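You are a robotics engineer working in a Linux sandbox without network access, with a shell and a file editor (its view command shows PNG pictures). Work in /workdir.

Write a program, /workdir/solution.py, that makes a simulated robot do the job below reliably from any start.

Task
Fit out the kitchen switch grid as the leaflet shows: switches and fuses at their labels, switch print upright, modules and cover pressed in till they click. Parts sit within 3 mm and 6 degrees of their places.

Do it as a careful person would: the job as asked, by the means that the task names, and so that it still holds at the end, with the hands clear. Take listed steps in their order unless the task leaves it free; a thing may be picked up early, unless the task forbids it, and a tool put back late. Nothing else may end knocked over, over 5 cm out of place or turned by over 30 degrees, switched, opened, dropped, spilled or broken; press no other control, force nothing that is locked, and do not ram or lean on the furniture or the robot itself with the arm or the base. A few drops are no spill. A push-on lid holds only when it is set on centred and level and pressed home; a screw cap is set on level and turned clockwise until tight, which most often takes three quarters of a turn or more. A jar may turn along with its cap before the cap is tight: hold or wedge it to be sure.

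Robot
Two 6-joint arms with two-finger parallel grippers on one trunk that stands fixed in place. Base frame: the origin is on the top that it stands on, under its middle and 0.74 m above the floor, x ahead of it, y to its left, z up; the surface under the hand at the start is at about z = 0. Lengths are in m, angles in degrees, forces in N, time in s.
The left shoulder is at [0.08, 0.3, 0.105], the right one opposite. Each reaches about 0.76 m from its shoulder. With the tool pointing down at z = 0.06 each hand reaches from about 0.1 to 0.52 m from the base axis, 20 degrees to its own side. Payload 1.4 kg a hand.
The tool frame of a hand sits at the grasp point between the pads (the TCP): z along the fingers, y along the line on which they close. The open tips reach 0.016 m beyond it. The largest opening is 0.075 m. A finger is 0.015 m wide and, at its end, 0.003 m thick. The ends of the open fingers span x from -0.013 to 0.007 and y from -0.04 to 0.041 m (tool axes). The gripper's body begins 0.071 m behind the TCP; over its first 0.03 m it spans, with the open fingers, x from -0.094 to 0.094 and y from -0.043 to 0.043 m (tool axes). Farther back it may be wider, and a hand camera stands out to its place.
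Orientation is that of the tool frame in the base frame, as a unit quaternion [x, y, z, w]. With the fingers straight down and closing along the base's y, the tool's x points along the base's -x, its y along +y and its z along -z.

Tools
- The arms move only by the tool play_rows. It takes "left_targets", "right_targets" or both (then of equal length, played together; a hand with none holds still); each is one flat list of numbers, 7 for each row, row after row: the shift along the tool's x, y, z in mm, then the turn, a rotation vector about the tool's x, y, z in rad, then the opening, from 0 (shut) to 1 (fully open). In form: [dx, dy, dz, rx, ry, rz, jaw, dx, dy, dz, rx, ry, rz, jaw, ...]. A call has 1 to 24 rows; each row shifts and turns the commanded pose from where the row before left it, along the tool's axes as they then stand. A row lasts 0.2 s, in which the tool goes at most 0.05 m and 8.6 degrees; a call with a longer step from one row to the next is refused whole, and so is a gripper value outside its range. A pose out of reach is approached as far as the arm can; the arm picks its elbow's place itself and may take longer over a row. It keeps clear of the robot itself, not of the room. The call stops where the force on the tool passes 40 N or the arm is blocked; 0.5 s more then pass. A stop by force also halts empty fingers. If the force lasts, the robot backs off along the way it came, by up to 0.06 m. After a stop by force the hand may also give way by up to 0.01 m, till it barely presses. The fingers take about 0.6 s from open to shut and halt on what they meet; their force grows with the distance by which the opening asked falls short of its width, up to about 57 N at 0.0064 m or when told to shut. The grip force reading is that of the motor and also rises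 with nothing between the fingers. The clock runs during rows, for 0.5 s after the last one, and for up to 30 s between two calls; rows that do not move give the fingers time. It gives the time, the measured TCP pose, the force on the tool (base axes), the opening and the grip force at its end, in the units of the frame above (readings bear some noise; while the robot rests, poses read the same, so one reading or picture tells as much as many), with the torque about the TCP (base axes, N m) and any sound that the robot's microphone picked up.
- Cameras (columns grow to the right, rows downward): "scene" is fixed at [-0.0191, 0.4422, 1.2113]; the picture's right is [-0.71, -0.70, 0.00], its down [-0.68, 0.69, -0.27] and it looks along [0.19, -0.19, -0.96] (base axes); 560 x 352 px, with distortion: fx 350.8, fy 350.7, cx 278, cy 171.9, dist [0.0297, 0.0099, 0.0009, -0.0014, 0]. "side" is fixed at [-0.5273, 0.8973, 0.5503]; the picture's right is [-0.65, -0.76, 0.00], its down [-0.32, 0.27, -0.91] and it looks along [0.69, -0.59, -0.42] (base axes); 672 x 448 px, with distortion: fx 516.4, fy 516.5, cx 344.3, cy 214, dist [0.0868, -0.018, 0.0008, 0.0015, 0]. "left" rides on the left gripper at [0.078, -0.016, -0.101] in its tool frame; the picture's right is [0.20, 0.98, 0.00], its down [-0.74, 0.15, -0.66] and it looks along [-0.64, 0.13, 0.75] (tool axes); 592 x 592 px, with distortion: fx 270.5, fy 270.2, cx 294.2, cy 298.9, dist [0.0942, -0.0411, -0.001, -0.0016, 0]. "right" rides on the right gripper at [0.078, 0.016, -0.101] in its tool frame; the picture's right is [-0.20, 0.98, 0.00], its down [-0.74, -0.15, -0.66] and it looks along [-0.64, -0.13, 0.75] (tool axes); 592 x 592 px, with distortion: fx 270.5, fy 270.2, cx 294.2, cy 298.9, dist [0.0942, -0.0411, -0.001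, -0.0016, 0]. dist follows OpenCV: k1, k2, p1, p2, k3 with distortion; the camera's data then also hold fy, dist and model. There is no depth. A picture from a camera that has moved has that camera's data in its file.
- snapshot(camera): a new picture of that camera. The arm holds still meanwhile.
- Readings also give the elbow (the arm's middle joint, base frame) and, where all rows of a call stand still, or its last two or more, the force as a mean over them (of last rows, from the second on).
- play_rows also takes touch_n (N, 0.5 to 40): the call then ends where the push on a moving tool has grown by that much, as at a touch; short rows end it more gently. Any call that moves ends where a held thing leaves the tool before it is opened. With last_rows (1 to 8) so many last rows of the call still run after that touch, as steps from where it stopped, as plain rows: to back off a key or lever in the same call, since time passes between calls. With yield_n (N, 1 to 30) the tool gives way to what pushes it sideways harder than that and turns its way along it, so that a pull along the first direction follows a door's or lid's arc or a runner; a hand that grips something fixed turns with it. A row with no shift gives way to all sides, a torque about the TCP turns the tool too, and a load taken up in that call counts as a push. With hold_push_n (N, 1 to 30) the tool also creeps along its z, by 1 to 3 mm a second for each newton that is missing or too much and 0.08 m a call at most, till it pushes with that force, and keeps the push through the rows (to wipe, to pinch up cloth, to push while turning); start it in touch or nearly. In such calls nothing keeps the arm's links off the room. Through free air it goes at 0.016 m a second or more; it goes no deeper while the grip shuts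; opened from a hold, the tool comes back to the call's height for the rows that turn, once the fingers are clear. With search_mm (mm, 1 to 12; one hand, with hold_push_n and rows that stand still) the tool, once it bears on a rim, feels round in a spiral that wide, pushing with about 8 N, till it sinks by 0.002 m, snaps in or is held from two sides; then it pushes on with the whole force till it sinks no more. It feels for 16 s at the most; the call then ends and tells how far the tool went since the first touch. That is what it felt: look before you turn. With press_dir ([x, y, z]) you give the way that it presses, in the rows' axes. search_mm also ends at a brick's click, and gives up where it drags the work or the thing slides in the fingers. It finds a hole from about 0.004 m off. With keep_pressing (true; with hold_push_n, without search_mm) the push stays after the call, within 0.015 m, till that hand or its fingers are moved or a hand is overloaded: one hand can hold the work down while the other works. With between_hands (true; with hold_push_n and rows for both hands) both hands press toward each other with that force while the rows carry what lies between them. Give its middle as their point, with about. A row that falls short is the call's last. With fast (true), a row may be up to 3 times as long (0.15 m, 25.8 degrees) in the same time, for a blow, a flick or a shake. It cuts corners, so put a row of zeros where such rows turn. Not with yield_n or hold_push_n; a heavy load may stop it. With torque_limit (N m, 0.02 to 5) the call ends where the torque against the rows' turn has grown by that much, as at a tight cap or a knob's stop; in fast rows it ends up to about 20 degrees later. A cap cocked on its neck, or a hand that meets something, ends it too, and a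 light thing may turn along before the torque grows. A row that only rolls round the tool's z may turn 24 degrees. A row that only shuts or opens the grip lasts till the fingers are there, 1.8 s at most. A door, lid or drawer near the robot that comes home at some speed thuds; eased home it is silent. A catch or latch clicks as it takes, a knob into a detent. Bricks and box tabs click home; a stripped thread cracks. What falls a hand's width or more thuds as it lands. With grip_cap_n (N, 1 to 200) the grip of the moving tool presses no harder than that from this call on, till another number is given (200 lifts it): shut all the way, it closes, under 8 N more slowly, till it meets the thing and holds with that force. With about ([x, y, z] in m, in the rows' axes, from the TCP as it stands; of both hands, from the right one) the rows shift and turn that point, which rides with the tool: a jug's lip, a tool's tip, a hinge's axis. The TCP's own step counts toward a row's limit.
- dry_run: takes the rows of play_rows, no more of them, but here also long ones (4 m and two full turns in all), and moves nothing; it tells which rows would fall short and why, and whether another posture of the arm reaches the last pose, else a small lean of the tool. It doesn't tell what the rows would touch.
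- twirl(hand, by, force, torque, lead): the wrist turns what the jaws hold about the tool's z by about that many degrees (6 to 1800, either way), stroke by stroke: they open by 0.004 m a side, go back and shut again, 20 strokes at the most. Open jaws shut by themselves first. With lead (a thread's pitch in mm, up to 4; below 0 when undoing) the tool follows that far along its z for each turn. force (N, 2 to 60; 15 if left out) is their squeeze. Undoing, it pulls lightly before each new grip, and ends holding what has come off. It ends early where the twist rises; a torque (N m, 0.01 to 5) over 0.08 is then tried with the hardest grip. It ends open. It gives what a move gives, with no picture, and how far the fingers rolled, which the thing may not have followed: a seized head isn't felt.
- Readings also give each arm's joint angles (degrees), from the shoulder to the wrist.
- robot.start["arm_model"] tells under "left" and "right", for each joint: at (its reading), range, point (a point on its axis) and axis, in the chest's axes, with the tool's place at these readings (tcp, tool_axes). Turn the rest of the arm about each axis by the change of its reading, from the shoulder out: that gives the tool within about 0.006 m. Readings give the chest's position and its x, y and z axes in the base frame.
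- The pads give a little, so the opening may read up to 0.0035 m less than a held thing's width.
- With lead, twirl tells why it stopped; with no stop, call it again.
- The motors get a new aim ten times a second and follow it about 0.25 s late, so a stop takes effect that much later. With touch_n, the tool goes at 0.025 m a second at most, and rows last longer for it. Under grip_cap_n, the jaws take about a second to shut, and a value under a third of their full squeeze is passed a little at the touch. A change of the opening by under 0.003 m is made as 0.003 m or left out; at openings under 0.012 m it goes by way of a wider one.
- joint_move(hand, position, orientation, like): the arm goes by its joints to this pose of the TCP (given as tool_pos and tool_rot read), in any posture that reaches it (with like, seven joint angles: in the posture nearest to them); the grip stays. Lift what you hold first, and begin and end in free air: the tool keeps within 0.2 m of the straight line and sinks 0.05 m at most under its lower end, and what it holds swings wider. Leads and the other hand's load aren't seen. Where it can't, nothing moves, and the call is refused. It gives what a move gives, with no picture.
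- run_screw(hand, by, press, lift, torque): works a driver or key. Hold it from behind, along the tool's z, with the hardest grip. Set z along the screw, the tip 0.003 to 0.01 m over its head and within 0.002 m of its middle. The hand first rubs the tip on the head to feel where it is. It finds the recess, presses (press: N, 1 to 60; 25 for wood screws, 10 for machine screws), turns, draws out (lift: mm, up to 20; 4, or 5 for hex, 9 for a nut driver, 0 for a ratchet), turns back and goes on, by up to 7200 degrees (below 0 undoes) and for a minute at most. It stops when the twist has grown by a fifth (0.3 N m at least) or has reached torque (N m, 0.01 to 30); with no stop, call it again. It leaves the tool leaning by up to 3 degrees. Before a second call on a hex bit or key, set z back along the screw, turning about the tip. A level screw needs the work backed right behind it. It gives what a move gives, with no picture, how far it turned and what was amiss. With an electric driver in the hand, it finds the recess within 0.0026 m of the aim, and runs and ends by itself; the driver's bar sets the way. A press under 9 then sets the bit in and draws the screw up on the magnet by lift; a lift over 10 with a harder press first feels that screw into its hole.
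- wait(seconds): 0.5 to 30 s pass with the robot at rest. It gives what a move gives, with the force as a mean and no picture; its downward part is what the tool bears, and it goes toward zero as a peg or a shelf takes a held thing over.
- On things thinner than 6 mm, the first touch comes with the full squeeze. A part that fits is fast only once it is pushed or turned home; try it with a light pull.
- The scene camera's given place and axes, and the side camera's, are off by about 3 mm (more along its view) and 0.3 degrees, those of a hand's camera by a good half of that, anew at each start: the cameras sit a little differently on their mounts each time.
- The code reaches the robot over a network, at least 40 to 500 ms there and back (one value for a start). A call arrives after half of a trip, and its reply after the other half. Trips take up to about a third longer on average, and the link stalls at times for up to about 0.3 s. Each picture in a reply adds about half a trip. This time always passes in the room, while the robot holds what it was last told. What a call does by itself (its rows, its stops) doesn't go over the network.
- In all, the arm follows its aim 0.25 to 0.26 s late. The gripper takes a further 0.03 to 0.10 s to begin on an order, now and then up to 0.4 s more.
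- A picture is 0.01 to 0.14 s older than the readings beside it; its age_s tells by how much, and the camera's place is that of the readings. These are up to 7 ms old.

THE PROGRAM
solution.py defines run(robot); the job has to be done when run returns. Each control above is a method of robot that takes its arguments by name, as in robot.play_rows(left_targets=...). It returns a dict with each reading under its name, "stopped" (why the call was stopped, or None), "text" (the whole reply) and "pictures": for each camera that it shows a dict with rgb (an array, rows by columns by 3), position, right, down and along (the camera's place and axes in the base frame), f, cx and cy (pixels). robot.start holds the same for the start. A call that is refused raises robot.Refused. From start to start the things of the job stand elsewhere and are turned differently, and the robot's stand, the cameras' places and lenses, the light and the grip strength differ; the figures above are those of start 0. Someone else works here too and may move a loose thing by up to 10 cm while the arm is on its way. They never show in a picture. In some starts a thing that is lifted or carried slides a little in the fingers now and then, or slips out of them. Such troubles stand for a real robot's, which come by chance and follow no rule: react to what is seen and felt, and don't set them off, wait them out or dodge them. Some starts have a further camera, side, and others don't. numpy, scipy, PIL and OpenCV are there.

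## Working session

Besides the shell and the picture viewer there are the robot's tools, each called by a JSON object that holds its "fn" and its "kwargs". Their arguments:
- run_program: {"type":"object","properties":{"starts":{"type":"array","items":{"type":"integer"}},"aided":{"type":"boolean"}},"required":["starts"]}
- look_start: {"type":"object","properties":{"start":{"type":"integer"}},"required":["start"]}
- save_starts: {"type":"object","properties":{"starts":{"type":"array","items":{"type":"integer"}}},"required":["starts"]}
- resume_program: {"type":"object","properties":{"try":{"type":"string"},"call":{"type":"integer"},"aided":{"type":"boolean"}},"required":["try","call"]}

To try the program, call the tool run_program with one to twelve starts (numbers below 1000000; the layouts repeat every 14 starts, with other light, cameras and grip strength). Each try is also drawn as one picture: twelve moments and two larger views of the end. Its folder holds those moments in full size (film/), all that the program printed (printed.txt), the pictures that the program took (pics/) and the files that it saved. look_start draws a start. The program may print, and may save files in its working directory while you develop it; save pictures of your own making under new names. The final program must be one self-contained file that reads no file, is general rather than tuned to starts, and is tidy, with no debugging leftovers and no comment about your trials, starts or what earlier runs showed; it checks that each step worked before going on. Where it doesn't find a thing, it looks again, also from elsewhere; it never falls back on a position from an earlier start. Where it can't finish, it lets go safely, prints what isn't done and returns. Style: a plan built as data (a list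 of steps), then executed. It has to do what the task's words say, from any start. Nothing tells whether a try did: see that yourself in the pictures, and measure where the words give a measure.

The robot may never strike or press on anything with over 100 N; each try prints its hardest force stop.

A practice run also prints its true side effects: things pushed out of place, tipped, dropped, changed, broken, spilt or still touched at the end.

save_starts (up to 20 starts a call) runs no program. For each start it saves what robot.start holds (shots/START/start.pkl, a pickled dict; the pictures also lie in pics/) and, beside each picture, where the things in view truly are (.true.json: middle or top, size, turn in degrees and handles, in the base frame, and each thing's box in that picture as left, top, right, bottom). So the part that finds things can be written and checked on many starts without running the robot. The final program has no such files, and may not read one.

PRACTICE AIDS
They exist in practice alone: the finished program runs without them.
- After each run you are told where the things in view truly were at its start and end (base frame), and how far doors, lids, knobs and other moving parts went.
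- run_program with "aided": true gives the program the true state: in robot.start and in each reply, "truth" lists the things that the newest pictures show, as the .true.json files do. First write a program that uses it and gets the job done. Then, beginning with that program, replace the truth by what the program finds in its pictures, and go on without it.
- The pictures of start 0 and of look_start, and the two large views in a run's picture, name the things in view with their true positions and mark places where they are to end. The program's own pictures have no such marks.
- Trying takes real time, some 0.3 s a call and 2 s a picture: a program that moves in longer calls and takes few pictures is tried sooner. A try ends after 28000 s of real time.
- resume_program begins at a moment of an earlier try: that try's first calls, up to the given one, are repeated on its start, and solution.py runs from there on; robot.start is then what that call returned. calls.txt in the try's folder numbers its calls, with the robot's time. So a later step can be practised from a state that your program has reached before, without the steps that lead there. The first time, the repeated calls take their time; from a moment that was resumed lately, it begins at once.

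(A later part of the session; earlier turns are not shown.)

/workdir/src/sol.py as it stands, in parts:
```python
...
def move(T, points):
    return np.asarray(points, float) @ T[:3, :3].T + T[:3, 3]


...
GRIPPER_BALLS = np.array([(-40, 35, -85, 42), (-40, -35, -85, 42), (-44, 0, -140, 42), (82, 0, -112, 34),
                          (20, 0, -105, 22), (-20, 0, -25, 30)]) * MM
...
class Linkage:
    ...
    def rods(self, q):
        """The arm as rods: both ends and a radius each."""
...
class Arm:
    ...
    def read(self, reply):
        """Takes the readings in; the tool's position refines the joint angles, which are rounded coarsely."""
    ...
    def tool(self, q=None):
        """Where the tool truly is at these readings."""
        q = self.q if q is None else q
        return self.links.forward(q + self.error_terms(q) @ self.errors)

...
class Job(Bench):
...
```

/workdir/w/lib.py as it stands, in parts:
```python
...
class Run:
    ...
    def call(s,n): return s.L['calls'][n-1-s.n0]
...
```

```bash
cd /workdir/w; python - <<'E'
from lib import *
r=Run(10)
t=r.call(586)[2]['text']; print([l for l in t.split('\n') if 'reach' in l or 'stop' in l])
for i,c in enumerate(r.L['calls'],1):
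    ls=[l for l in c[2].get('text','').split('\n') if ':' not in l[:40] or 'stop' in l]
    if ls and i!=586 and c[0]!='snapshot': print(i,c[0],ls[:2]) if i<440 or ls!=['stops so far: 1'] else 0
class R: start=r.L['start']
job=Job(R)
for a in job.arms: a.read(r.call(586)[2]); print([ (x.round(3),y.round(3),z) for x,y,z in a.links.rods(a.q)])
a=job.arms[0]; print(move(a.tool(),GRIPPER_BALLS[:,:3]))
E
```

```text
['left hand out of reach, approached as far as the arm can: row 3 (row 3: the arm would meet the other arm; short by 0.011 m and 0.0 degrees)', 'stops so far: 1']
1 play_rows ["right joints allow a turn about the tool's z of: [120.0, -120.0]"]
3 play_rows ["left joints allow a turn about the tool's z of: [120.0, -120.0]"]
6 play_rows ["left joints allow a turn about the tool's z of: [120.0, -120.0]"]
8 play_rows ["left joints allow a turn about the tool's z of: [170.0, -70.0]"]
10 play_rows ["left joints allow a turn about the tool's z of: [220.0, -30.0]"]
12 play_rows ["left joints allow a turn about the tool's z of: [140.0, -100.0]"]
13 play_rows ["left joints allow a turn about the tool's z of: [70.0, -170.0]"]
15 play_rows ["left joints allow a turn about the tool's z of: [30.0, -220.0]"]
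17 play_rows ["left joints allow a turn about the tool's z of: [100.0, -140.0]"]
18 play_rows ["left joints allow a turn about the tool's z of: [120.0, -120.0]"]
20 play_rows ["left joints allow a turn about the tool's z of: [180.0, -60.0]"]
22 play_rows ["left joints allow a turn about the tool's z of: [180.0, -60.0]"]
23 play_rows ["left joints allow a turn about the tool's z of: [180.0, -60.0]"]
24 play_rows ["left joints allow a turn about the tool's z of: [180.0, -60.0]"]
25 play_rows ["left joints allow a turn about the tool's z of: [180.0, -60.0]"]
26 play_rows ["left joints allow a turn about the tool's z of: [180.0, -60.0]"]
28 play_rows ["left joints allow a turn about the tool's z of: [200.0, -50.0]"]
30 play_rows ["left joints allow a turn about the tool's z of: [200.0, -50.0]"]
31 play_rows ["left joints allow a turn about the tool's z of: [200.0, -50.0]"]
33 play_rows ["left joints allow a turn about the tool's z of: [200.0, -50.0]"]
35 play_rows ["left joints allow a turn about the tool's z of: [200.0, -50.0]"]
36 play_rows ["left joints allow a turn about the tool's z of: [200.0, -50.0]"]
37 play_rows ["left joints allow a turn about the tool's z of: [200.0, -50.0]"]
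38 play_rows ["left joints allow a turn about the tool's z of: [200.0, -50.0]"]
39 play_rows ["left joints allow a turn about the tool's z of: [200.0, -50.0]"]
40 play_rows ["left joints allow a turn about the tool's z of: [200.0, -50.0]"]
41 play_rows ["left joints allow a turn about the tool's z of: [200.0, -50.0]"]
42 play_rows ["left joints allow a turn about the tool's z of: [200.0, -50.0]"]
44 play_rows ["left joints allow a turn about the tool's z of: [120.0, -130.0]"]
46 play_rows ["left joints allow a turn about the tool's z of: [170.0, -80.0]"]
48 play_rows ["left joints allow a turn about the tool's z of: [170.0, -80.0]"]
49 play_rows ["left joints allow a turn about the tool's z of: [170.0, -80.0]"]
50 play_rows ["left joints allow a turn about the tool's z of: [170.0, -80.0]"]
51 play_rows ["left joints allow a turn about the tool's z of: [170.0, -80.0]"]
52 play_rows ["left joints allow a turn about the tool's z of: [170.0, -80.0]"]
54 play_rows ["left joints allow a turn about the tool's z of: [200.0, -40.0]"]
56 play_rows ["left joints allow a turn about the tool's z of: [200.0, -40.0]"]
57 play_rows ["left joints allow a turn about the tool's z of: [200.0, -40.0]"]
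58 play_rows ["left joints allow a turn about the tool's z of: [200.0, -40.0]"]
59 play_rows ["left joints allow a turn about the tool's z of: [200.0, -40.0]"]
60 play_rows ["left joints allow a turn about the tool's z of: [200.0, -40.0]"]
62 play_rows ["left joints allow a turn about the tool's z of: [200.0, -40.0]"]
64 play_rows ["left joints allow a turn about the tool's z of: [200.0, -40.0]"]
66 play_rows ["left joints allow a turn about the tool's z of: [200.0, -40.0]"]
67 play_rows ["left joints allow a turn about the tool's z of: [200.0, -40.0]"]
68 play_rows ["left joints allow a turn about the tool's z of: [200.0, -40.0]"]
69 play_rows ["left joints allow a turn about the tool's z of: [200.0, -40.0]"]
70 play_rows ["left joints allow a turn about the tool's z of: [200.0, -40.0]"]
71 play_rows ["left joints allow a turn about the tool's z of: [200.0, -40.0]"]
72 play_rows ["left joints allow a turn about the tool's z of: [200.0, -40.0]"]
73 play_rows ["left joints allow a turn about the tool's z of: [200.0, -40.0]"]
75 play_rows ["left joints allow a turn about the tool's z of: [120.0, -120.0]"]
77 play_rows ["left joints allow a turn about the tool's z of: [160.0, -80.0]"]
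79 play_rows ["left joints allow a turn about the tool's z of: [160.0, -80.0]"]
80 play_rows ["left joints allow a turn about the tool's z of: [160.0, -80.0]"]
81 play_rows ["left joints allow a turn about the tool's z of: [160.0, -80.0]"]
82 play_rows ["left joints allow a turn about the tool's z of: [160.0, -80.0]"]
83 play_rows ["left joints allow a turn about the tool's z of: [160.0, -80.0]"]
85 play_rows ["left joints allow a turn about the tool's z of: [210.0, -40.0]"]
87 play_rows ["left joints allow a turn about the tool's z of: [210.0, -40.0]"]
88 play_rows ["left joints allow a turn about the tool's z of: [210.0, -40.0]"]
89 play_rows ["left joints allow a turn about the tool's z of: [210.0, -40.0]"]
91 play_rows ["left joints allow a turn about the tool's z of: [210.0, -40.0]"]
92 play_rows ["left joints allow a turn about the tool's z of: [210.0, -40.0]"]
93 play_rows ["left joints allow a turn about the tool's z of: [210.0, -40.0]"]
95 play_rows ["left joints allow a turn about the tool's z of: [210.0, -40.0]"]
96 play_rows ["left joints allow a turn about the tool's z of: [210.0, -40.0]"]
97 play_rows ["left joints allow a turn about the tool's z of: [210.0, -40.0]"]
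98 play_rows ["left joints allow a turn about the tool's z of: [210.0, -40.0]"]
99 play_rows ["left joints allow a turn about the tool's z of: [210.0, -40.0]"]
101 play_rows ["left joints allow a turn about the tool's z of: [210.0, -40.0]"]
102 play_rows ["left joints allow a turn about the tool's z of: [210.0, -40.0]"]
103 play_rows ["left joints allow a turn about the tool's z of: [210.0, -40.0]"]
104 play_rows ["left joints allow a turn about the tool's z of: [210.0, -40.0]"]
105 play_rows ["left joints allow a turn about the tool's z of: [210.0, -40.0]"]
106 play_rows ["left joints allow a turn about the tool's z of: [210.0, -40.0]"]
107 play_rows ["left joints allow a turn about the tool's z of: [210.0, -40.0]"]
108 play_rows ["left joints allow a turn about the tool's z of: [210.0, -40.0]"]
109 play_rows ["left joints allow a turn about the tool's z of: [210.0, -40.0]"]
110 play_rows ["left joints allow a turn about the tool's z of: [210.0, -40.0]"]
111 play_rows ["left joints allow a turn about the tool's z of: [210.0, -40.0]"]
113 play_rows ["left joints allow a turn about the tool's z of: [120.0, -120.0]"]
115 play_rows ["left joints allow a turn about the tool's z of: [0.0, -230.0]"]
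116 play_rows ["left joints allow a turn about the tool's z of: [0.0, -230.0]"]
118 play_rows ["left joints allow a turn about the tool's z of: [10.0, -230.0]"]
120 play_rows ["left joints allow a turn about the tool's z of: [10.0, -230.0]"]
121 play_rows ["left joints allow a turn about the tool's z of: [10.0, -230.0]"]
122 play_rows ["left joints allow a turn about the tool's z of: [10.0, -230.0]"]
123 play_rows ["left joints allow a turn about the tool's z of: [10.0, -230.0]"]
124 play_rows ["left joints allow a turn about the tool's z of: [10.0, -230.0]"]
126 play_rows ["left joints allow a turn about the tool's z of: [30.0, -210.0]"]
127 play_rows ["left joints allow a turn about the tool's z of: [30.0, -210.0]"]
129 play_rows ["left joints allow a turn about the tool's z of: [40.0, -210.0]"]
130 play_rows ["left joints allow a turn about the tool's z of: [40.0, -210.0]"]
132 play_rows ["left joints allow a turn about the tool's z of: [40.0, -210.0]"]
133 play_rows ["left joints allow a turn about the tool's z of: [40.0, -210.0]"]
134 play_rows ["left joints allow a turn about the tool's z of: [40.0, -210.0]"]
136 play_rows ["left joints allow a turn about the tool's z of: [30.0, -210.0]"]
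138 play_rows ["left joints allow a turn about the tool's z of: [40.0, -210.0]"]
139 play_rows ["left joints allow a turn about the tool's z of: [40.0, -210.0]"]
140 play_rows ["left joints allow a turn about the tool's z of: [40.0, -210.0]"]
141 play_rows ["left joints allow a turn about the tool's z of: [40.0, -210.0]"]
142 play_rows ["left joints allow a turn about the tool's z of: [40.0, -210.0]"]
143 play_rows ["left joints allow a turn about the tool's z of: [40.0, -210.0]"]
144 play_rows ["left joints allow a turn about the tool's z of: [40.0, -210.0]"]
145 play_rows ["left joints allow a turn about the tool's z of: [40.0, -210.0]"]
146 play_rows ["left joints allow a turn about the tool's z of: [40.0, -210.0]"]
148 play_rows ["left joints allow a turn about the tool's z of: [100.0, -150.0]"]
149 play_rows ["left joints allow a turn about the tool's z of: [120.0, -120.0]"]
151 play_rows ["left joints allow a turn about the tool's z of: [110.0, -130.0]"]
153 play_rows ["left joints allow a turn about the tool's z of: [110.0, -130.0]"]
154 play_rows ["left joints allow a turn about the tool's z of: [110.0, -130.0]"]
155 play_rows ["left joints allow a turn about the tool's z of: [110.0, -130.0]"]
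156 play_rows ["left joints allow a turn about the tool's z of: [110.0, -130.0]"]
157 play_rows ["left joints allow a turn about the tool's z of: [110.0, -130.0]"]
159 play_rows ["left joints allow a turn about the tool's z of: [220.0, -20.0]"]
160 play_rows ["left joints allow a turn about the tool's z of: [220.0, -20.0]"]
162 play_rows ["left joints allow a turn about the tool's z of: [220.0, -20.0]"]
163 play_rows ["left joints allow a turn about the tool's z of: [220.0, -20.0]"]
164 play_rows ["left joints allow a turn about the tool's z of: [220.0, -20.0]"]
165 play_rows ["left joints allow a turn about the tool's z of: [220.0, -20.0]"]
167 play_rows ["left joints allow a turn about the tool's z of: [220.0, -20.0]"]
168 play_rows ["left joints allow a turn about the tool's z of: [220.0, -30.0]"]
169 play_rows ["left joints allow a turn about the tool's z of: [220.0, -20.0]"]
170 play_rows ["left joints allow a turn about the tool's z of: [220.0, -20.0]"]
172 play_rows ["left joints allow a turn about the tool's z of: [220.0, -20.0]"]
173 play_rows ["left joints allow a turn about the tool's z of: [220.0, -20.0]"]
174 play_rows ["left joints allow a turn about the tool's z of: [220.0, -20.0]"]
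175 play_rows ["left joints allow a turn about the tool's z of: [220.0, -20.0]"]
176 play_rows ["left joints allow a turn about the tool's z of: [220.0, -20.0]"]
177 play_rows ["left joints allow a turn about the tool's z of: [220.0, -20.0]"]
178 play_rows ["left joints allow a turn about the tool's z of: [220.0, -20.0]"]
179 play_rows ["left joints allow a turn about the tool's z of: [220.0, -20.0]"]
181 play_rows ["left joints allow a turn about the tool's z of: [120.0, -120.0]"]
183 play_rows ["left joints allow a turn about the tool's z of: [0.0, -240.0]"]
185 play_rows ["left joints allow a turn about the tool's z of: [0.0, -240.0]"]
186 play_rows ["left joints allow a turn about the tool's z of: [0.0, -240.0]"]
187 play_rows ["left joints allow a turn about the tool's z of: [0.0, -240.0]"]
188 play_rows ["left joints allow a turn about the tool's z of: [0.0, -240.0]"]
189 play_rows ["left joints allow a turn about the tool's z of: [0.0, -240.0]"]
190 play_rows ["left joints allow a turn about the tool's z of: [0.0, -240.0]"]
192 play_rows ["left joints allow a turn about the tool's z of: [50.0, -200.0]"]
194 play_rows ["left joints allow a turn about the tool's z of: [50.0, -200.0]"]
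195 play_rows ["left joints allow a turn about the tool's z of: [50.0, -200.0]"]
196 play_rows ["left joints allow a turn about the tool's z of: [50.0, -200.0]"]
198 play_rows ["left joints allow a turn about the tool's z of: [50.0, -200.0]"]
199 play_rows ["left joints allow a turn about the tool's z of: [50.0, -200.0]"]
200 play_rows ["left joints allow a turn about the tool's z of: [50.0, -200.0]"]
201 play_rows ["left joints allow a turn about the tool's z of: [50.0, -200.0]"]
202 play_rows ["left joints allow a turn about the tool's z of: [50.0, -200.0]"]
203 play_rows ["left joints allow a turn about the tool's z of: [50.0, -200.0]"]
204 play_rows ["left joints allow a turn about the tool's z of: [50.0, -200.0]"]
205 play_rows ["left joints allow a turn about the tool's z of: [50.0, -200.0]"]
207 play_rows ["left joints allow a turn about the tool's z of: [120.0, -120.0]"]
209 play_rows ["left joints allow a turn about the tool's z of: [120.0, -130.0]"]
211 play_rows ["left joints allow a turn about the tool's z of: [110.0, -130.0]"]
212 play_rows ["left joints allow a turn about the tool's z of: [120.0, -130.0]"]
213 play_rows ["left joints allow a turn about the tool's z of: [120.0, -130.0]"]
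214 play_rows ["left joints allow a turn about the tool's z of: [120.0, -130.0]"]
215 play_rows ["left joints allow a turn about the tool's z of: [120.0, -130.0]"]
217 play_rows ["left joints allow a turn about the tool's z of: [10.0, -240.0]"]
218 play_rows ["left joints allow a turn about the tool's z of: [10.0, -240.0]"]
220 play_rows ["left joints allow a turn about the tool's z of: [10.0, -240.0]"]
221 play_rows ["left joints allow a turn about the tool's z of: [10.0, -240.0]"]
222 play_rows ["left joints allow a turn about the tool's z of: [10.0, -240.0]"]
223 play_rows ["left joints allow a turn about the tool's z of: [10.0, -240.0]"]
224 play_rows ["left joints allow a turn about the tool's z of: [10.0, -240.0]"]
226 play_rows ["left joints allow a turn about the tool's z of: [10.0, -240.0]"]
227 play_rows ["left joints allow a turn about the tool's z of: [10.0, -240.0]"]
229 play_rows ["left joints allow a turn about the tool's z of: [10.0, -240.0]"]
230 play_rows ["left joints allow a turn about the tool's z of: [10.0, -240.0]"]
231 play_rows ["left joints allow a turn about the tool's z of: [10.0, -240.0]"]
233 play_rows ["left joints allow a turn about the tool's z of: [10.0, -240.0]"]
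234 play_rows ["left joints allow a turn about the tool's z of: [10.0, -240.0]"]
235 play_rows ["left joints allow a turn about the tool's z of: [10.0, -240.0]"]
236 play_rows ["left joints allow a turn about the tool's z of: [10.0, -240.0]"]
237 play_rows ["left joints allow a turn about the tool's z of: [10.0, -240.0]"]
238 play_rows ["left joints allow a turn about the tool's z of: [10.0, -240.0]"]
239 play_rows ["left joints allow a turn about the tool's z of: [10.0, -240.0]"]
240 play_rows ["left joints allow a turn about the tool's z of: [10.0, -240.0]"]
242 play_rows ["left joints allow a turn about the tool's z of: [120.0, -120.0]"]
244 play_rows ["left joints allow a turn about the tool's z of: [110.0, -130.0]"]
246 play_rows ["left joints allow a turn about the tool's z of: [110.0, -130.0]"]
247 play_rows ["left joints allow a turn about the tool's z of: [110.0, -130.0]"]
< truncated lines 186-305 >
...ows ["right joints allow a turn about the tool's z of: [120.0, -120.0]"]
399 play_rows ["right joints allow a turn about the tool's z of: [120.0, -120.0]"]
401 play_rows ["right joints allow a turn about the tool's z of: [110.0, -120.0]"]
403 play_rows ["right joints allow a turn about the tool's z of: [160.0, -70.0]"]
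405 play_rows ["right joints allow a turn about the tool's z of: [0.0, -20.0]"]
407 play_rows ["right joints allow a turn about the tool's z of: [80.0, -150.0]"]
408 play_rows ["right joints allow a turn about the tool's z of: [60.0, -170.0]"]
410 play_rows ["right joints allow a turn about the tool's z of: [20.0, -10.0]"]
412 play_rows ["right joints allow a turn about the tool's z of: [90.0, -150.0]"]
413 play_rows ["right joints allow a turn about the tool's z of: [150.0, -90.0]"]
415 play_rows ["right joints allow a turn about the tool's z of: [150.0, -80.0]"]
416 play_rows ["right joints allow a turn about the tool's z of: [150.0, -80.0]"]
417 play_rows ["right joints allow a turn about the tool's z of: [150.0, -80.0]"]
418 play_rows ["right joints allow a turn about the tool's z of: [150.0, -80.0]"]
419 play_rows ["right joints allow a turn about the tool's z of: [150.0, -80.0]"]
421 play_rows ["right joints allow a turn about the tool's z of: [130.0, -100.0]"]
423 play_rows ["right joints allow a turn about the tool's z of: [130.0, -100.0]"]
424 play_rows ["right joints allow a turn about the tool's z of: [130.0, -100.0]"]
425 play_rows ["right joints allow a turn about the tool's z of: [130.0, -100.0]"]
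427 play_rows ["right joints allow a turn about the tool's z of: [130.0, -100.0]"]
428 play_rows ["right joints allow a turn about the tool's z of: [130.0, -100.0]"]
429 play_rows ["right joints allow a turn about the tool's z of: [130.0, -100.0]"]
430 play_rows ["right joints allow a turn about the tool's z of: [130.0, -100.0]"]
431 play_rows ["right joints allow a turn about the tool's z of: [130.0, -100.0]"]
432 play_rows ["right joints allow a turn about the tool's z of: [130.0, -100.0]"]
433 play_rows ["right joints allow a turn about the tool's z of: [130.0, -100.0]", 'stops so far: 1']
434 play_rows ["right joints allow a turn about the tool's z of: [130.0, -100.0]", 'stops so far: 1']
435 play_rows ["right joints allow a turn about the tool's z of: [130.0, -100.0]", 'stops so far: 1']
436 play_rows ["right joints allow a turn about the tool's z of: [130.0, -100.0]", 'stops so far: 1']
438 play_rows ["right joints allow a turn about the tool's z of: [120.0, -110.0]", 'stops so far: 1']
439 play_rows ["right joints allow a turn about the tool's z of: [120.0, -120.0]", 'stops so far: 1']
441 play_rows ["left joints allow a turn about the tool's z of: [120.0, -120.0]", 'stops so far: 1']
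442 play_rows ["left joints allow a turn about the tool's z of: [120.0, -120.0]", 'stops so far: 1']
444 play_rows ["left joints allow a turn about the tool's z of: [40.0, -60.0]", 'stops so far: 1']
446 play_rows ["left joints allow a turn about the tool's z of: [50.0, -60.0]", 'stops so far: 1']
447 play_rows ["left joints allow a turn about the tool's z of: [40.0, -60.0]", 'stops so far: 1']
448 play_rows ["left joints allow a turn about the tool's z of: [40.0, -60.0]", 'stops so far: 1']
449 play_rows ["left joints allow a turn about the tool's z of: [40.0, -60.0]", 'stops so far: 1']
450 play_rows ["left joints allow a turn about the tool's z of: [40.0, -60.0]", 'stops so far: 1']
451 play_rows ["left joints allow a turn about the tool's z of: [40.0, -60.0]", 'stops so far: 1']
452 play_rows ["left joints allow a turn about the tool's z of: [40.0, -60.0]", 'stops so far: 1']
453 play_rows ["left joints allow a turn about the tool's z of: [40.0, -60.0]", 'stops so far: 1']
454 play_rows ["left joints allow a turn about the tool's z of: [40.0, -60.0]", 'stops so far: 1']
456 play_rows ["left joints allow a turn about the tool's z of: [50.0, -190.0]", 'stops so far: 1']
457 play_rows ["left joints allow a turn about the tool's z of: [0.0, -250.0]", 'stops so far: 1']
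459 play_rows ["left joints allow a turn about the tool's z of: [10.0, -240.0]", 'stops so far: 1']
460 play_rows ["left joints allow a turn about the tool's z of: [0.0, -240.0]", 'stops so far: 1']
461 play_rows ["left joints allow a turn about the tool's z of: [0.0, -240.0]", 'stops so far: 1']
462 play_rows ["left joints allow a turn about the tool's z of: [0.0, -240.0]", 'stops so far: 1']
463 play_rows ["left joints allow a turn about the tool's z of: [0.0, -240.0]", 'stops so far: 1']
464 play_rows ["left joints allow a turn about the tool's z of: [0.0, -240.0]", 'stops so far: 1']
465 play_rows ["left joints allow a turn about the tool's z of: [0.0, -240.0]", 'stops so far: 1']
466 play_rows ["left joints allow a turn about the tool's z of: [10.0, -240.0]", 'stops so far: 1']
468 play_rows ["left joints allow a turn about the tool's z of: [0.0, -240.0]", 'stops so far: 1']
469 play_rows ["left joints allow a turn about the tool's z of: [0.0, -240.0]", 'stops so far: 1']
470 play_rows ["left joints allow a turn about the tool's z of: [0.0, -240.0]", 'stops so far: 1']
471 play_rows ["left joints allow a turn about the tool's z of: [0.0, -240.0]", 'stops so far: 1']
472 play_rows ["left joints allow a turn about the tool's z of: [0.0, -240.0]", 'stops so far: 1']
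473 play_rows ["left joints allow a turn about the tool's z of: [0.0, -240.0]", 'stops so far: 1']
474 play_rows ["left joints allow a turn about the tool's z of: [0.0, -240.0]", 'stops so far: 1']
475 play_rows ["left joints allow a turn about the tool's z of: [0.0, -240.0]", 'stops so far: 1']
477 play_rows ["left joints allow a turn about the tool's z of: [100.0, -140.0]", 'stops so far: 1']
478 play_rows ["left joints allow a turn about the tool's z of: [120.0, -120.0]", 'stops so far: 1']
480 play_rows ["left joints allow a turn about the tool's z of: [50.0, -60.0]", 'stops so far: 1']
482 play_rows ["left joints allow a turn about the tool's z of: [70.0, -60.0]", 'stops so far: 1']
484 play_rows ["left joints allow a turn about the tool's z of: [80.0, -60.0]", 'stops so far: 1']
485 play_rows ["left joints allow a turn about the tool's z of: [60.0, -60.0]", 'stops so far: 1']
486 play_rows ["left joints allow a turn about the tool's z of: [70.0, -60.0]", 'stops so far: 1']
487 play_rows ["left joints allow a turn about the tool's z of: [60.0, -60.0]", 'stops so far: 1']
488 play_rows ["left joints allow a turn about the tool's z of: [60.0, -60.0]", 'stops so far: 1']
489 play_rows ["left joints allow a turn about the tool's z of: [70.0, -60.0]", 'stops so far: 1']
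490 play_rows ["left joints allow a turn about the tool's z of: [70.0, -60.0]", 'stops so far: 1']
491 play_rows ["left joints allow a turn about the tool's z of: [70.0, -60.0]", 'stops so far: 1']
492 play_rows ["left joints allow a turn about the tool's z of: [80.0, -60.0]", 'stops so far: 1']
494 play_rows ["left joints allow a turn about the tool's z of: [220.0, -30.0]", 'stops so far: 1']
495 play_rows ["left joints allow a turn about the tool's z of: [230.0, -20.0]", 'stops so far: 1']
497 play_rows ["left joints allow a turn about the tool's z of: [230.0, -20.0]", 'stops so far: 1']
498 play_rows ["left joints allow a turn about the tool's z of: [230.0, -20.0]", 'stops so far: 1']
499 play_rows ["left joints allow a turn about the tool's z of: [230.0, -20.0]", 'stops so far: 1']
500 play_rows ["left joints allow a turn about the tool's z of: [230.0, -20.0]", 'stops so far: 1']
501 play_rows ["left joints allow a turn about the tool's z of: [230.0, -20.0]", 'stops so far: 1']
502 play_rows ["left joints allow a turn about the tool's z of: [230.0, -20.0]", 'stops so far: 1']
503 play_rows ["left joints allow a turn about the tool's z of: [230.0, -20.0]", 'stops so far: 1']
504 play_rows ["left joints allow a turn about the tool's z of: [230.0, -20.0]", 'stops so far: 1']
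506 play_rows ["left joints allow a turn about the tool's z of: [230.0, -20.0]", 'stops so far: 1']
507 play_rows ["left joints allow a turn about the tool's z of: [230.0, -20.0]", 'stops so far: 1']
508 play_rows ["left joints allow a turn about the tool's z of: [230.0, -20.0]", 'stops so far: 1']
509 play_rows ["left joints allow a turn about the tool's z of: [230.0, -20.0]", 'stops so far: 1']
511 play_rows ["left joints allow a turn about the tool's z of: [230.0, -20.0]", 'stops so far: 1']
512 play_rows ["left joints allow a turn about the tool's z of: [230.0, -20.0]", 'stops so far: 1']
513 play_rows ["left joints allow a turn about the tool's z of: [230.0, -20.0]", 'stops so far: 1']
514 play_rows ["left joints allow a turn about the tool's z of: [230.0, -20.0]", 'stops so far: 1']
515 play_rows ["left joints allow a turn about the tool's z of: [230.0, -20.0]", 'stops so far: 1']
516 play_rows ["left joints allow a turn about the tool's z of: [230.0, -20.0]", 'stops so far: 1']
517 play_rows ["left joints allow a turn about the tool's z of: [230.0, -20.0]", 'stops so far: 1']
518 play_rows ["left joints allow a turn about the tool's z of: [230.0, -20.0]", 'stops so far: 1']
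520 play_rows ["left joints allow a turn about the tool's z of: [150.0, -90.0]", 'stops so far: 1']
521 play_rows ["left joints allow a turn about the tool's z of: [120.0, -120.0]", 'stops so far: 1']
523 play_rows ["left joints allow a turn about the tool's z of: [180.0, -60.0]", 'stops so far: 1']
525 play_rows ["left joints allow a turn about the tool's z of: [170.0, -60.0]", 'stops so far: 1']
526 play_rows ["left joints allow a turn about the tool's z of: [170.0, -60.0]", 'stops so far: 1']
527 play_rows ["left joints allow a turn about the tool's z of: [170.0, -60.0]", 'stops so far: 1']
528 play_rows ["left joints allow a turn about the tool's z of: [170.0, -60.0]", 'stops so far: 1']
529 play_rows ["left joints allow a turn about the tool's z of: [170.0, -60.0]", 'stops so far: 1']
531 play_rows ["left joints allow a turn about the tool's z of: [50.0, -200.0]", 'stops so far: 1']
532 play_rows ["left joints allow a turn about the tool's z of: [30.0, -220.0]", 'stops so far: 1']
534 play_rows ["left joints allow a turn about the tool's z of: [30.0, -220.0]", 'stops so far: 1']
535 play_rows ["left joints allow a turn about the tool's z of: [30.0, -220.0]", 'stops so far: 1']
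536 play_rows ["left joints allow a turn about the tool's z of: [30.0, -220.0]", 'stops so far: 1']
537 play_rows ["left joints allow a turn about the tool's z of: [30.0, -220.0]", 'stops so far: 1']
539 play_rows ["left joints allow a turn about the tool's z of: [30.0, -220.0]", 'stops so far: 1']
541 play_rows ["left joints allow a turn about the tool's z of: [30.0, -220.0]", 'stops so far: 1']
542 play_rows ["left joints allow a turn about the tool's z of: [30.0, -220.0]", 'stops so far: 1']
543 play_rows ["left joints allow a turn about the tool's z of: [30.0, -220.0]", 'stops so far: 1']
544 play_rows ["left joints allow a turn about the tool's z of: [30.0, -220.0]", 'stops so far: 1']
545 play_rows ["left joints allow a turn about the tool's z of: [30.0, -220.0]", 'stops so far: 1']
546 play_rows ["left joints allow a turn about the tool's z of: [30.0, -220.0]", 'stops so far: 1']
547 play_rows ["left joints allow a turn about the tool's z of: [30.0, -220.0]", 'stops so far: 1']
548 play_rows ["left joints allow a turn about the tool's z of: [30.0, -220.0]", 'stops so far: 1']
550 play_rows ["left joints allow a turn about the tool's z of: [120.0, -120.0]", 'stops so far: 1']
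551 play_rows ["left joints allow a turn about the tool's z of: [120.0, -120.0]", 'stops so far: 1']
553 play_rows ["left joints allow a turn about the tool's z of: [40.0, -60.0]", 'stops so far: 1']
555 play_rows ["left joints allow a turn about the tool's z of: [60.0, -60.0]", 'stops so far: 1']
557 play_rows ["left joints allow a turn about the tool's z of: [50.0, -60.0]", 'stops so far: 1']
558 play_rows ["left joints allow a turn about the tool's z of: [50.0, -60.0]", 'stops so far: 1']
559 play_rows ["left joints allow a turn about the tool's z of: [50.0, -60.0]", 'stops so far: 1']
560 play_rows ["left joints allow a turn about the tool's z of: [40.0, -60.0]", 'stops so far: 1']
561 play_rows ["left joints allow a turn about the tool's z of: [40.0, -60.0]", 'stops so far: 1']
562 play_rows ["left joints allow a turn about the tool's z of: [50.0, -60.0]", 'stops so far: 1']
564 play_rows ["left joints allow a turn about the tool's z of: [50.0, -190.0]", 'stops so far: 1']
565 play_rows ["left joints allow a turn about the tool's z of: [20.0, -230.0]", 'stops so far: 1']
567 play_rows ["left joints allow a turn about the tool's z of: [20.0, -230.0]", 'stops so far: 1']
568 play_rows ["left joints allow a turn about the tool's z of: [20.0, -230.0]", 'stops so far: 1']
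569 play_rows ["left joints allow a turn about the tool's z of: [20.0, -230.0]", 'stops so far: 1']
570 play_rows ["left joints allow a turn about the tool's z of: [20.0, -240.0]", 'stops so far: 1']
571 play_rows ["left joints allow a turn about the tool's z of: [20.0, -230.0]", 'stops so far: 1']
572 play_rows ["left joints allow a turn about the tool's z of: [20.0, -230.0]", 'stops so far: 1']
573 play_rows ["left joints allow a turn about the tool's z of: [20.0, -230.0]", 'stops so far: 1']
574 play_rows ["left joints allow a turn about the tool's z of: [20.0, -230.0]", 'stops so far: 1']
576 play_rows ["left joints allow a turn about the tool's z of: [20.0, -230.0]", 'stops so far: 1']
577 play_rows ["left joints allow a turn about the tool's z of: [20.0, -230.0]", 'stops so far: 1']
578 play_rows ["left joints allow a turn about the tool's z of: [20.0, -230.0]", 'stops so far: 1']
579 play_rows ["left joints allow a turn about the tool's z of: [20.0, -230.0]", 'stops so far: 1']
580 play_rows ["left joints allow a turn about the tool's z of: [20.0, -230.0]", 'stops so far: 1']
581 play_rows ["left joints allow a turn about the tool's z of: [20.0, -230.0]", 'stops so far: 1']
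582 play_rows ["left joints allow a turn about the tool's z of: [20.0, -230.0]", 'stops so far: 1']
583 play_rows ["left joints allow a turn about the tool's z of: [20.0, -230.0]", 'stops so far: 1']
585 play_rows ["left joints allow a turn about the tool's z of: [110.0, -130.0]", 'stops so far: 1']
[(array([0.06, 0.3 , 0.  ]), array([0.06, 0.28, 0.1 ]), 0.045), (array([0.06, 0.28, 0.1 ]), array([0.09, 0.09, 0.28]), 0.04), (array([0.09, 0.09, 0.28]), array([ 0.11, -0.14,  0.39]), 0.04), (array([ 0.11, -0.14,  0.39]), array([ 0.12, -0.19,  0.26]), 0.05)]
[(array([ 0.06, -0.3 ,  0.  ]), array([ 0.08, -0.3 ,  0.1 ]), 0.045), (array([ 0.08, -0.3 ,  0.1 ]), array([ 0.02, -0.29,  0.36]), 0.04), (array([ 0.02, -0.29,  0.36]), array([ 0.24, -0.35,  0.46]), 0.04), (array([ 0.24, -0.35,  0.46]), array([ 0.36, -0.38,  0.39]), 0.05)]
[[ 0.16 -0.19  0.24]
 [ 0.09 -0.2   0.24]
 [ 0.12 -0.18  0.29]
 [ 0.12 -0.07  0.22]
 [ 0.12 -0.13  0.24]
 [ 0.13 -0.2   0.18]]
```

```bash
cd /workdir; grep "^\[42[7-9]\]\|^\[43[0-7]\]" runs/010*/log.txt | grep -v recog | cut -c1-170; grep -n "snap" runs/010*/log.txt | sed 's/.*\] *\[\([^]]*\)\] \[\([^]]*\)\].*/\2/' | awk '{printf "%s ", $NF}'
```

```text
[427]     [-0.62 -1.29 16.69  0.25  0.88  0.18] [-0.3 -1.9  0.5] 0.0332 
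[428]     [-0.41  0.   17.    0.24  1.05  0.06] [1.7 5.3 5. ] 0.0332 
[429]     [ 0.38 -1.09  6.62  0.4   0.49  0.09] [1.  3.3 5.8] 0.033 
[430]     [ 1.72 -0.35  2.09  0.36 -0.25  0.05] [0.  0.1 9.9] 0.033 
[431]     [ 3.88 -0.56 -0.86  0.56 -0.89  0.05] [-1.8  0.1 15.4] 0.033 
[432]     [ 6.16 -0.57 -5.34  0.73 -1.72 -0.06] [-0.7 -0.8 21.2] 0.033 
[433] STOPPED stopped in row 4 (right hand): the arm was blocked; the commanded pose is now the measured one
[433] press stopped in row 4 (right hand): the arm was blocked; the commanded pose is now the measured one
[434]     [-0.04 -1.91 -0.48  0.47 -0.2   0.04] [-0.6  0.   2.3] 0.033 
[437]   measure grid 437 0.51 [0.23 0.95 0.1  0.25 0.11 0.22] 
[437] seated 0.64 [-0.08  0.06 -0.02  0.2  -0.55  0.02]
[437] errors [ 0.13 -2.08  2.57 -2.33 -2.14  0.7   0.    0.18 -0.13 -1.17 -1.7   0.03] [ 1.84 -0.1   0.95 -4.24 -2.75  3.74  0.   -0.01  0.1   1.05  0.51  0.24] grid [267
[437] === step 13 t 682.5 real 809
17.4 18.4 18.5 22.4 17. 18.1 17.5 24. 23.2 15. 28.8 
```

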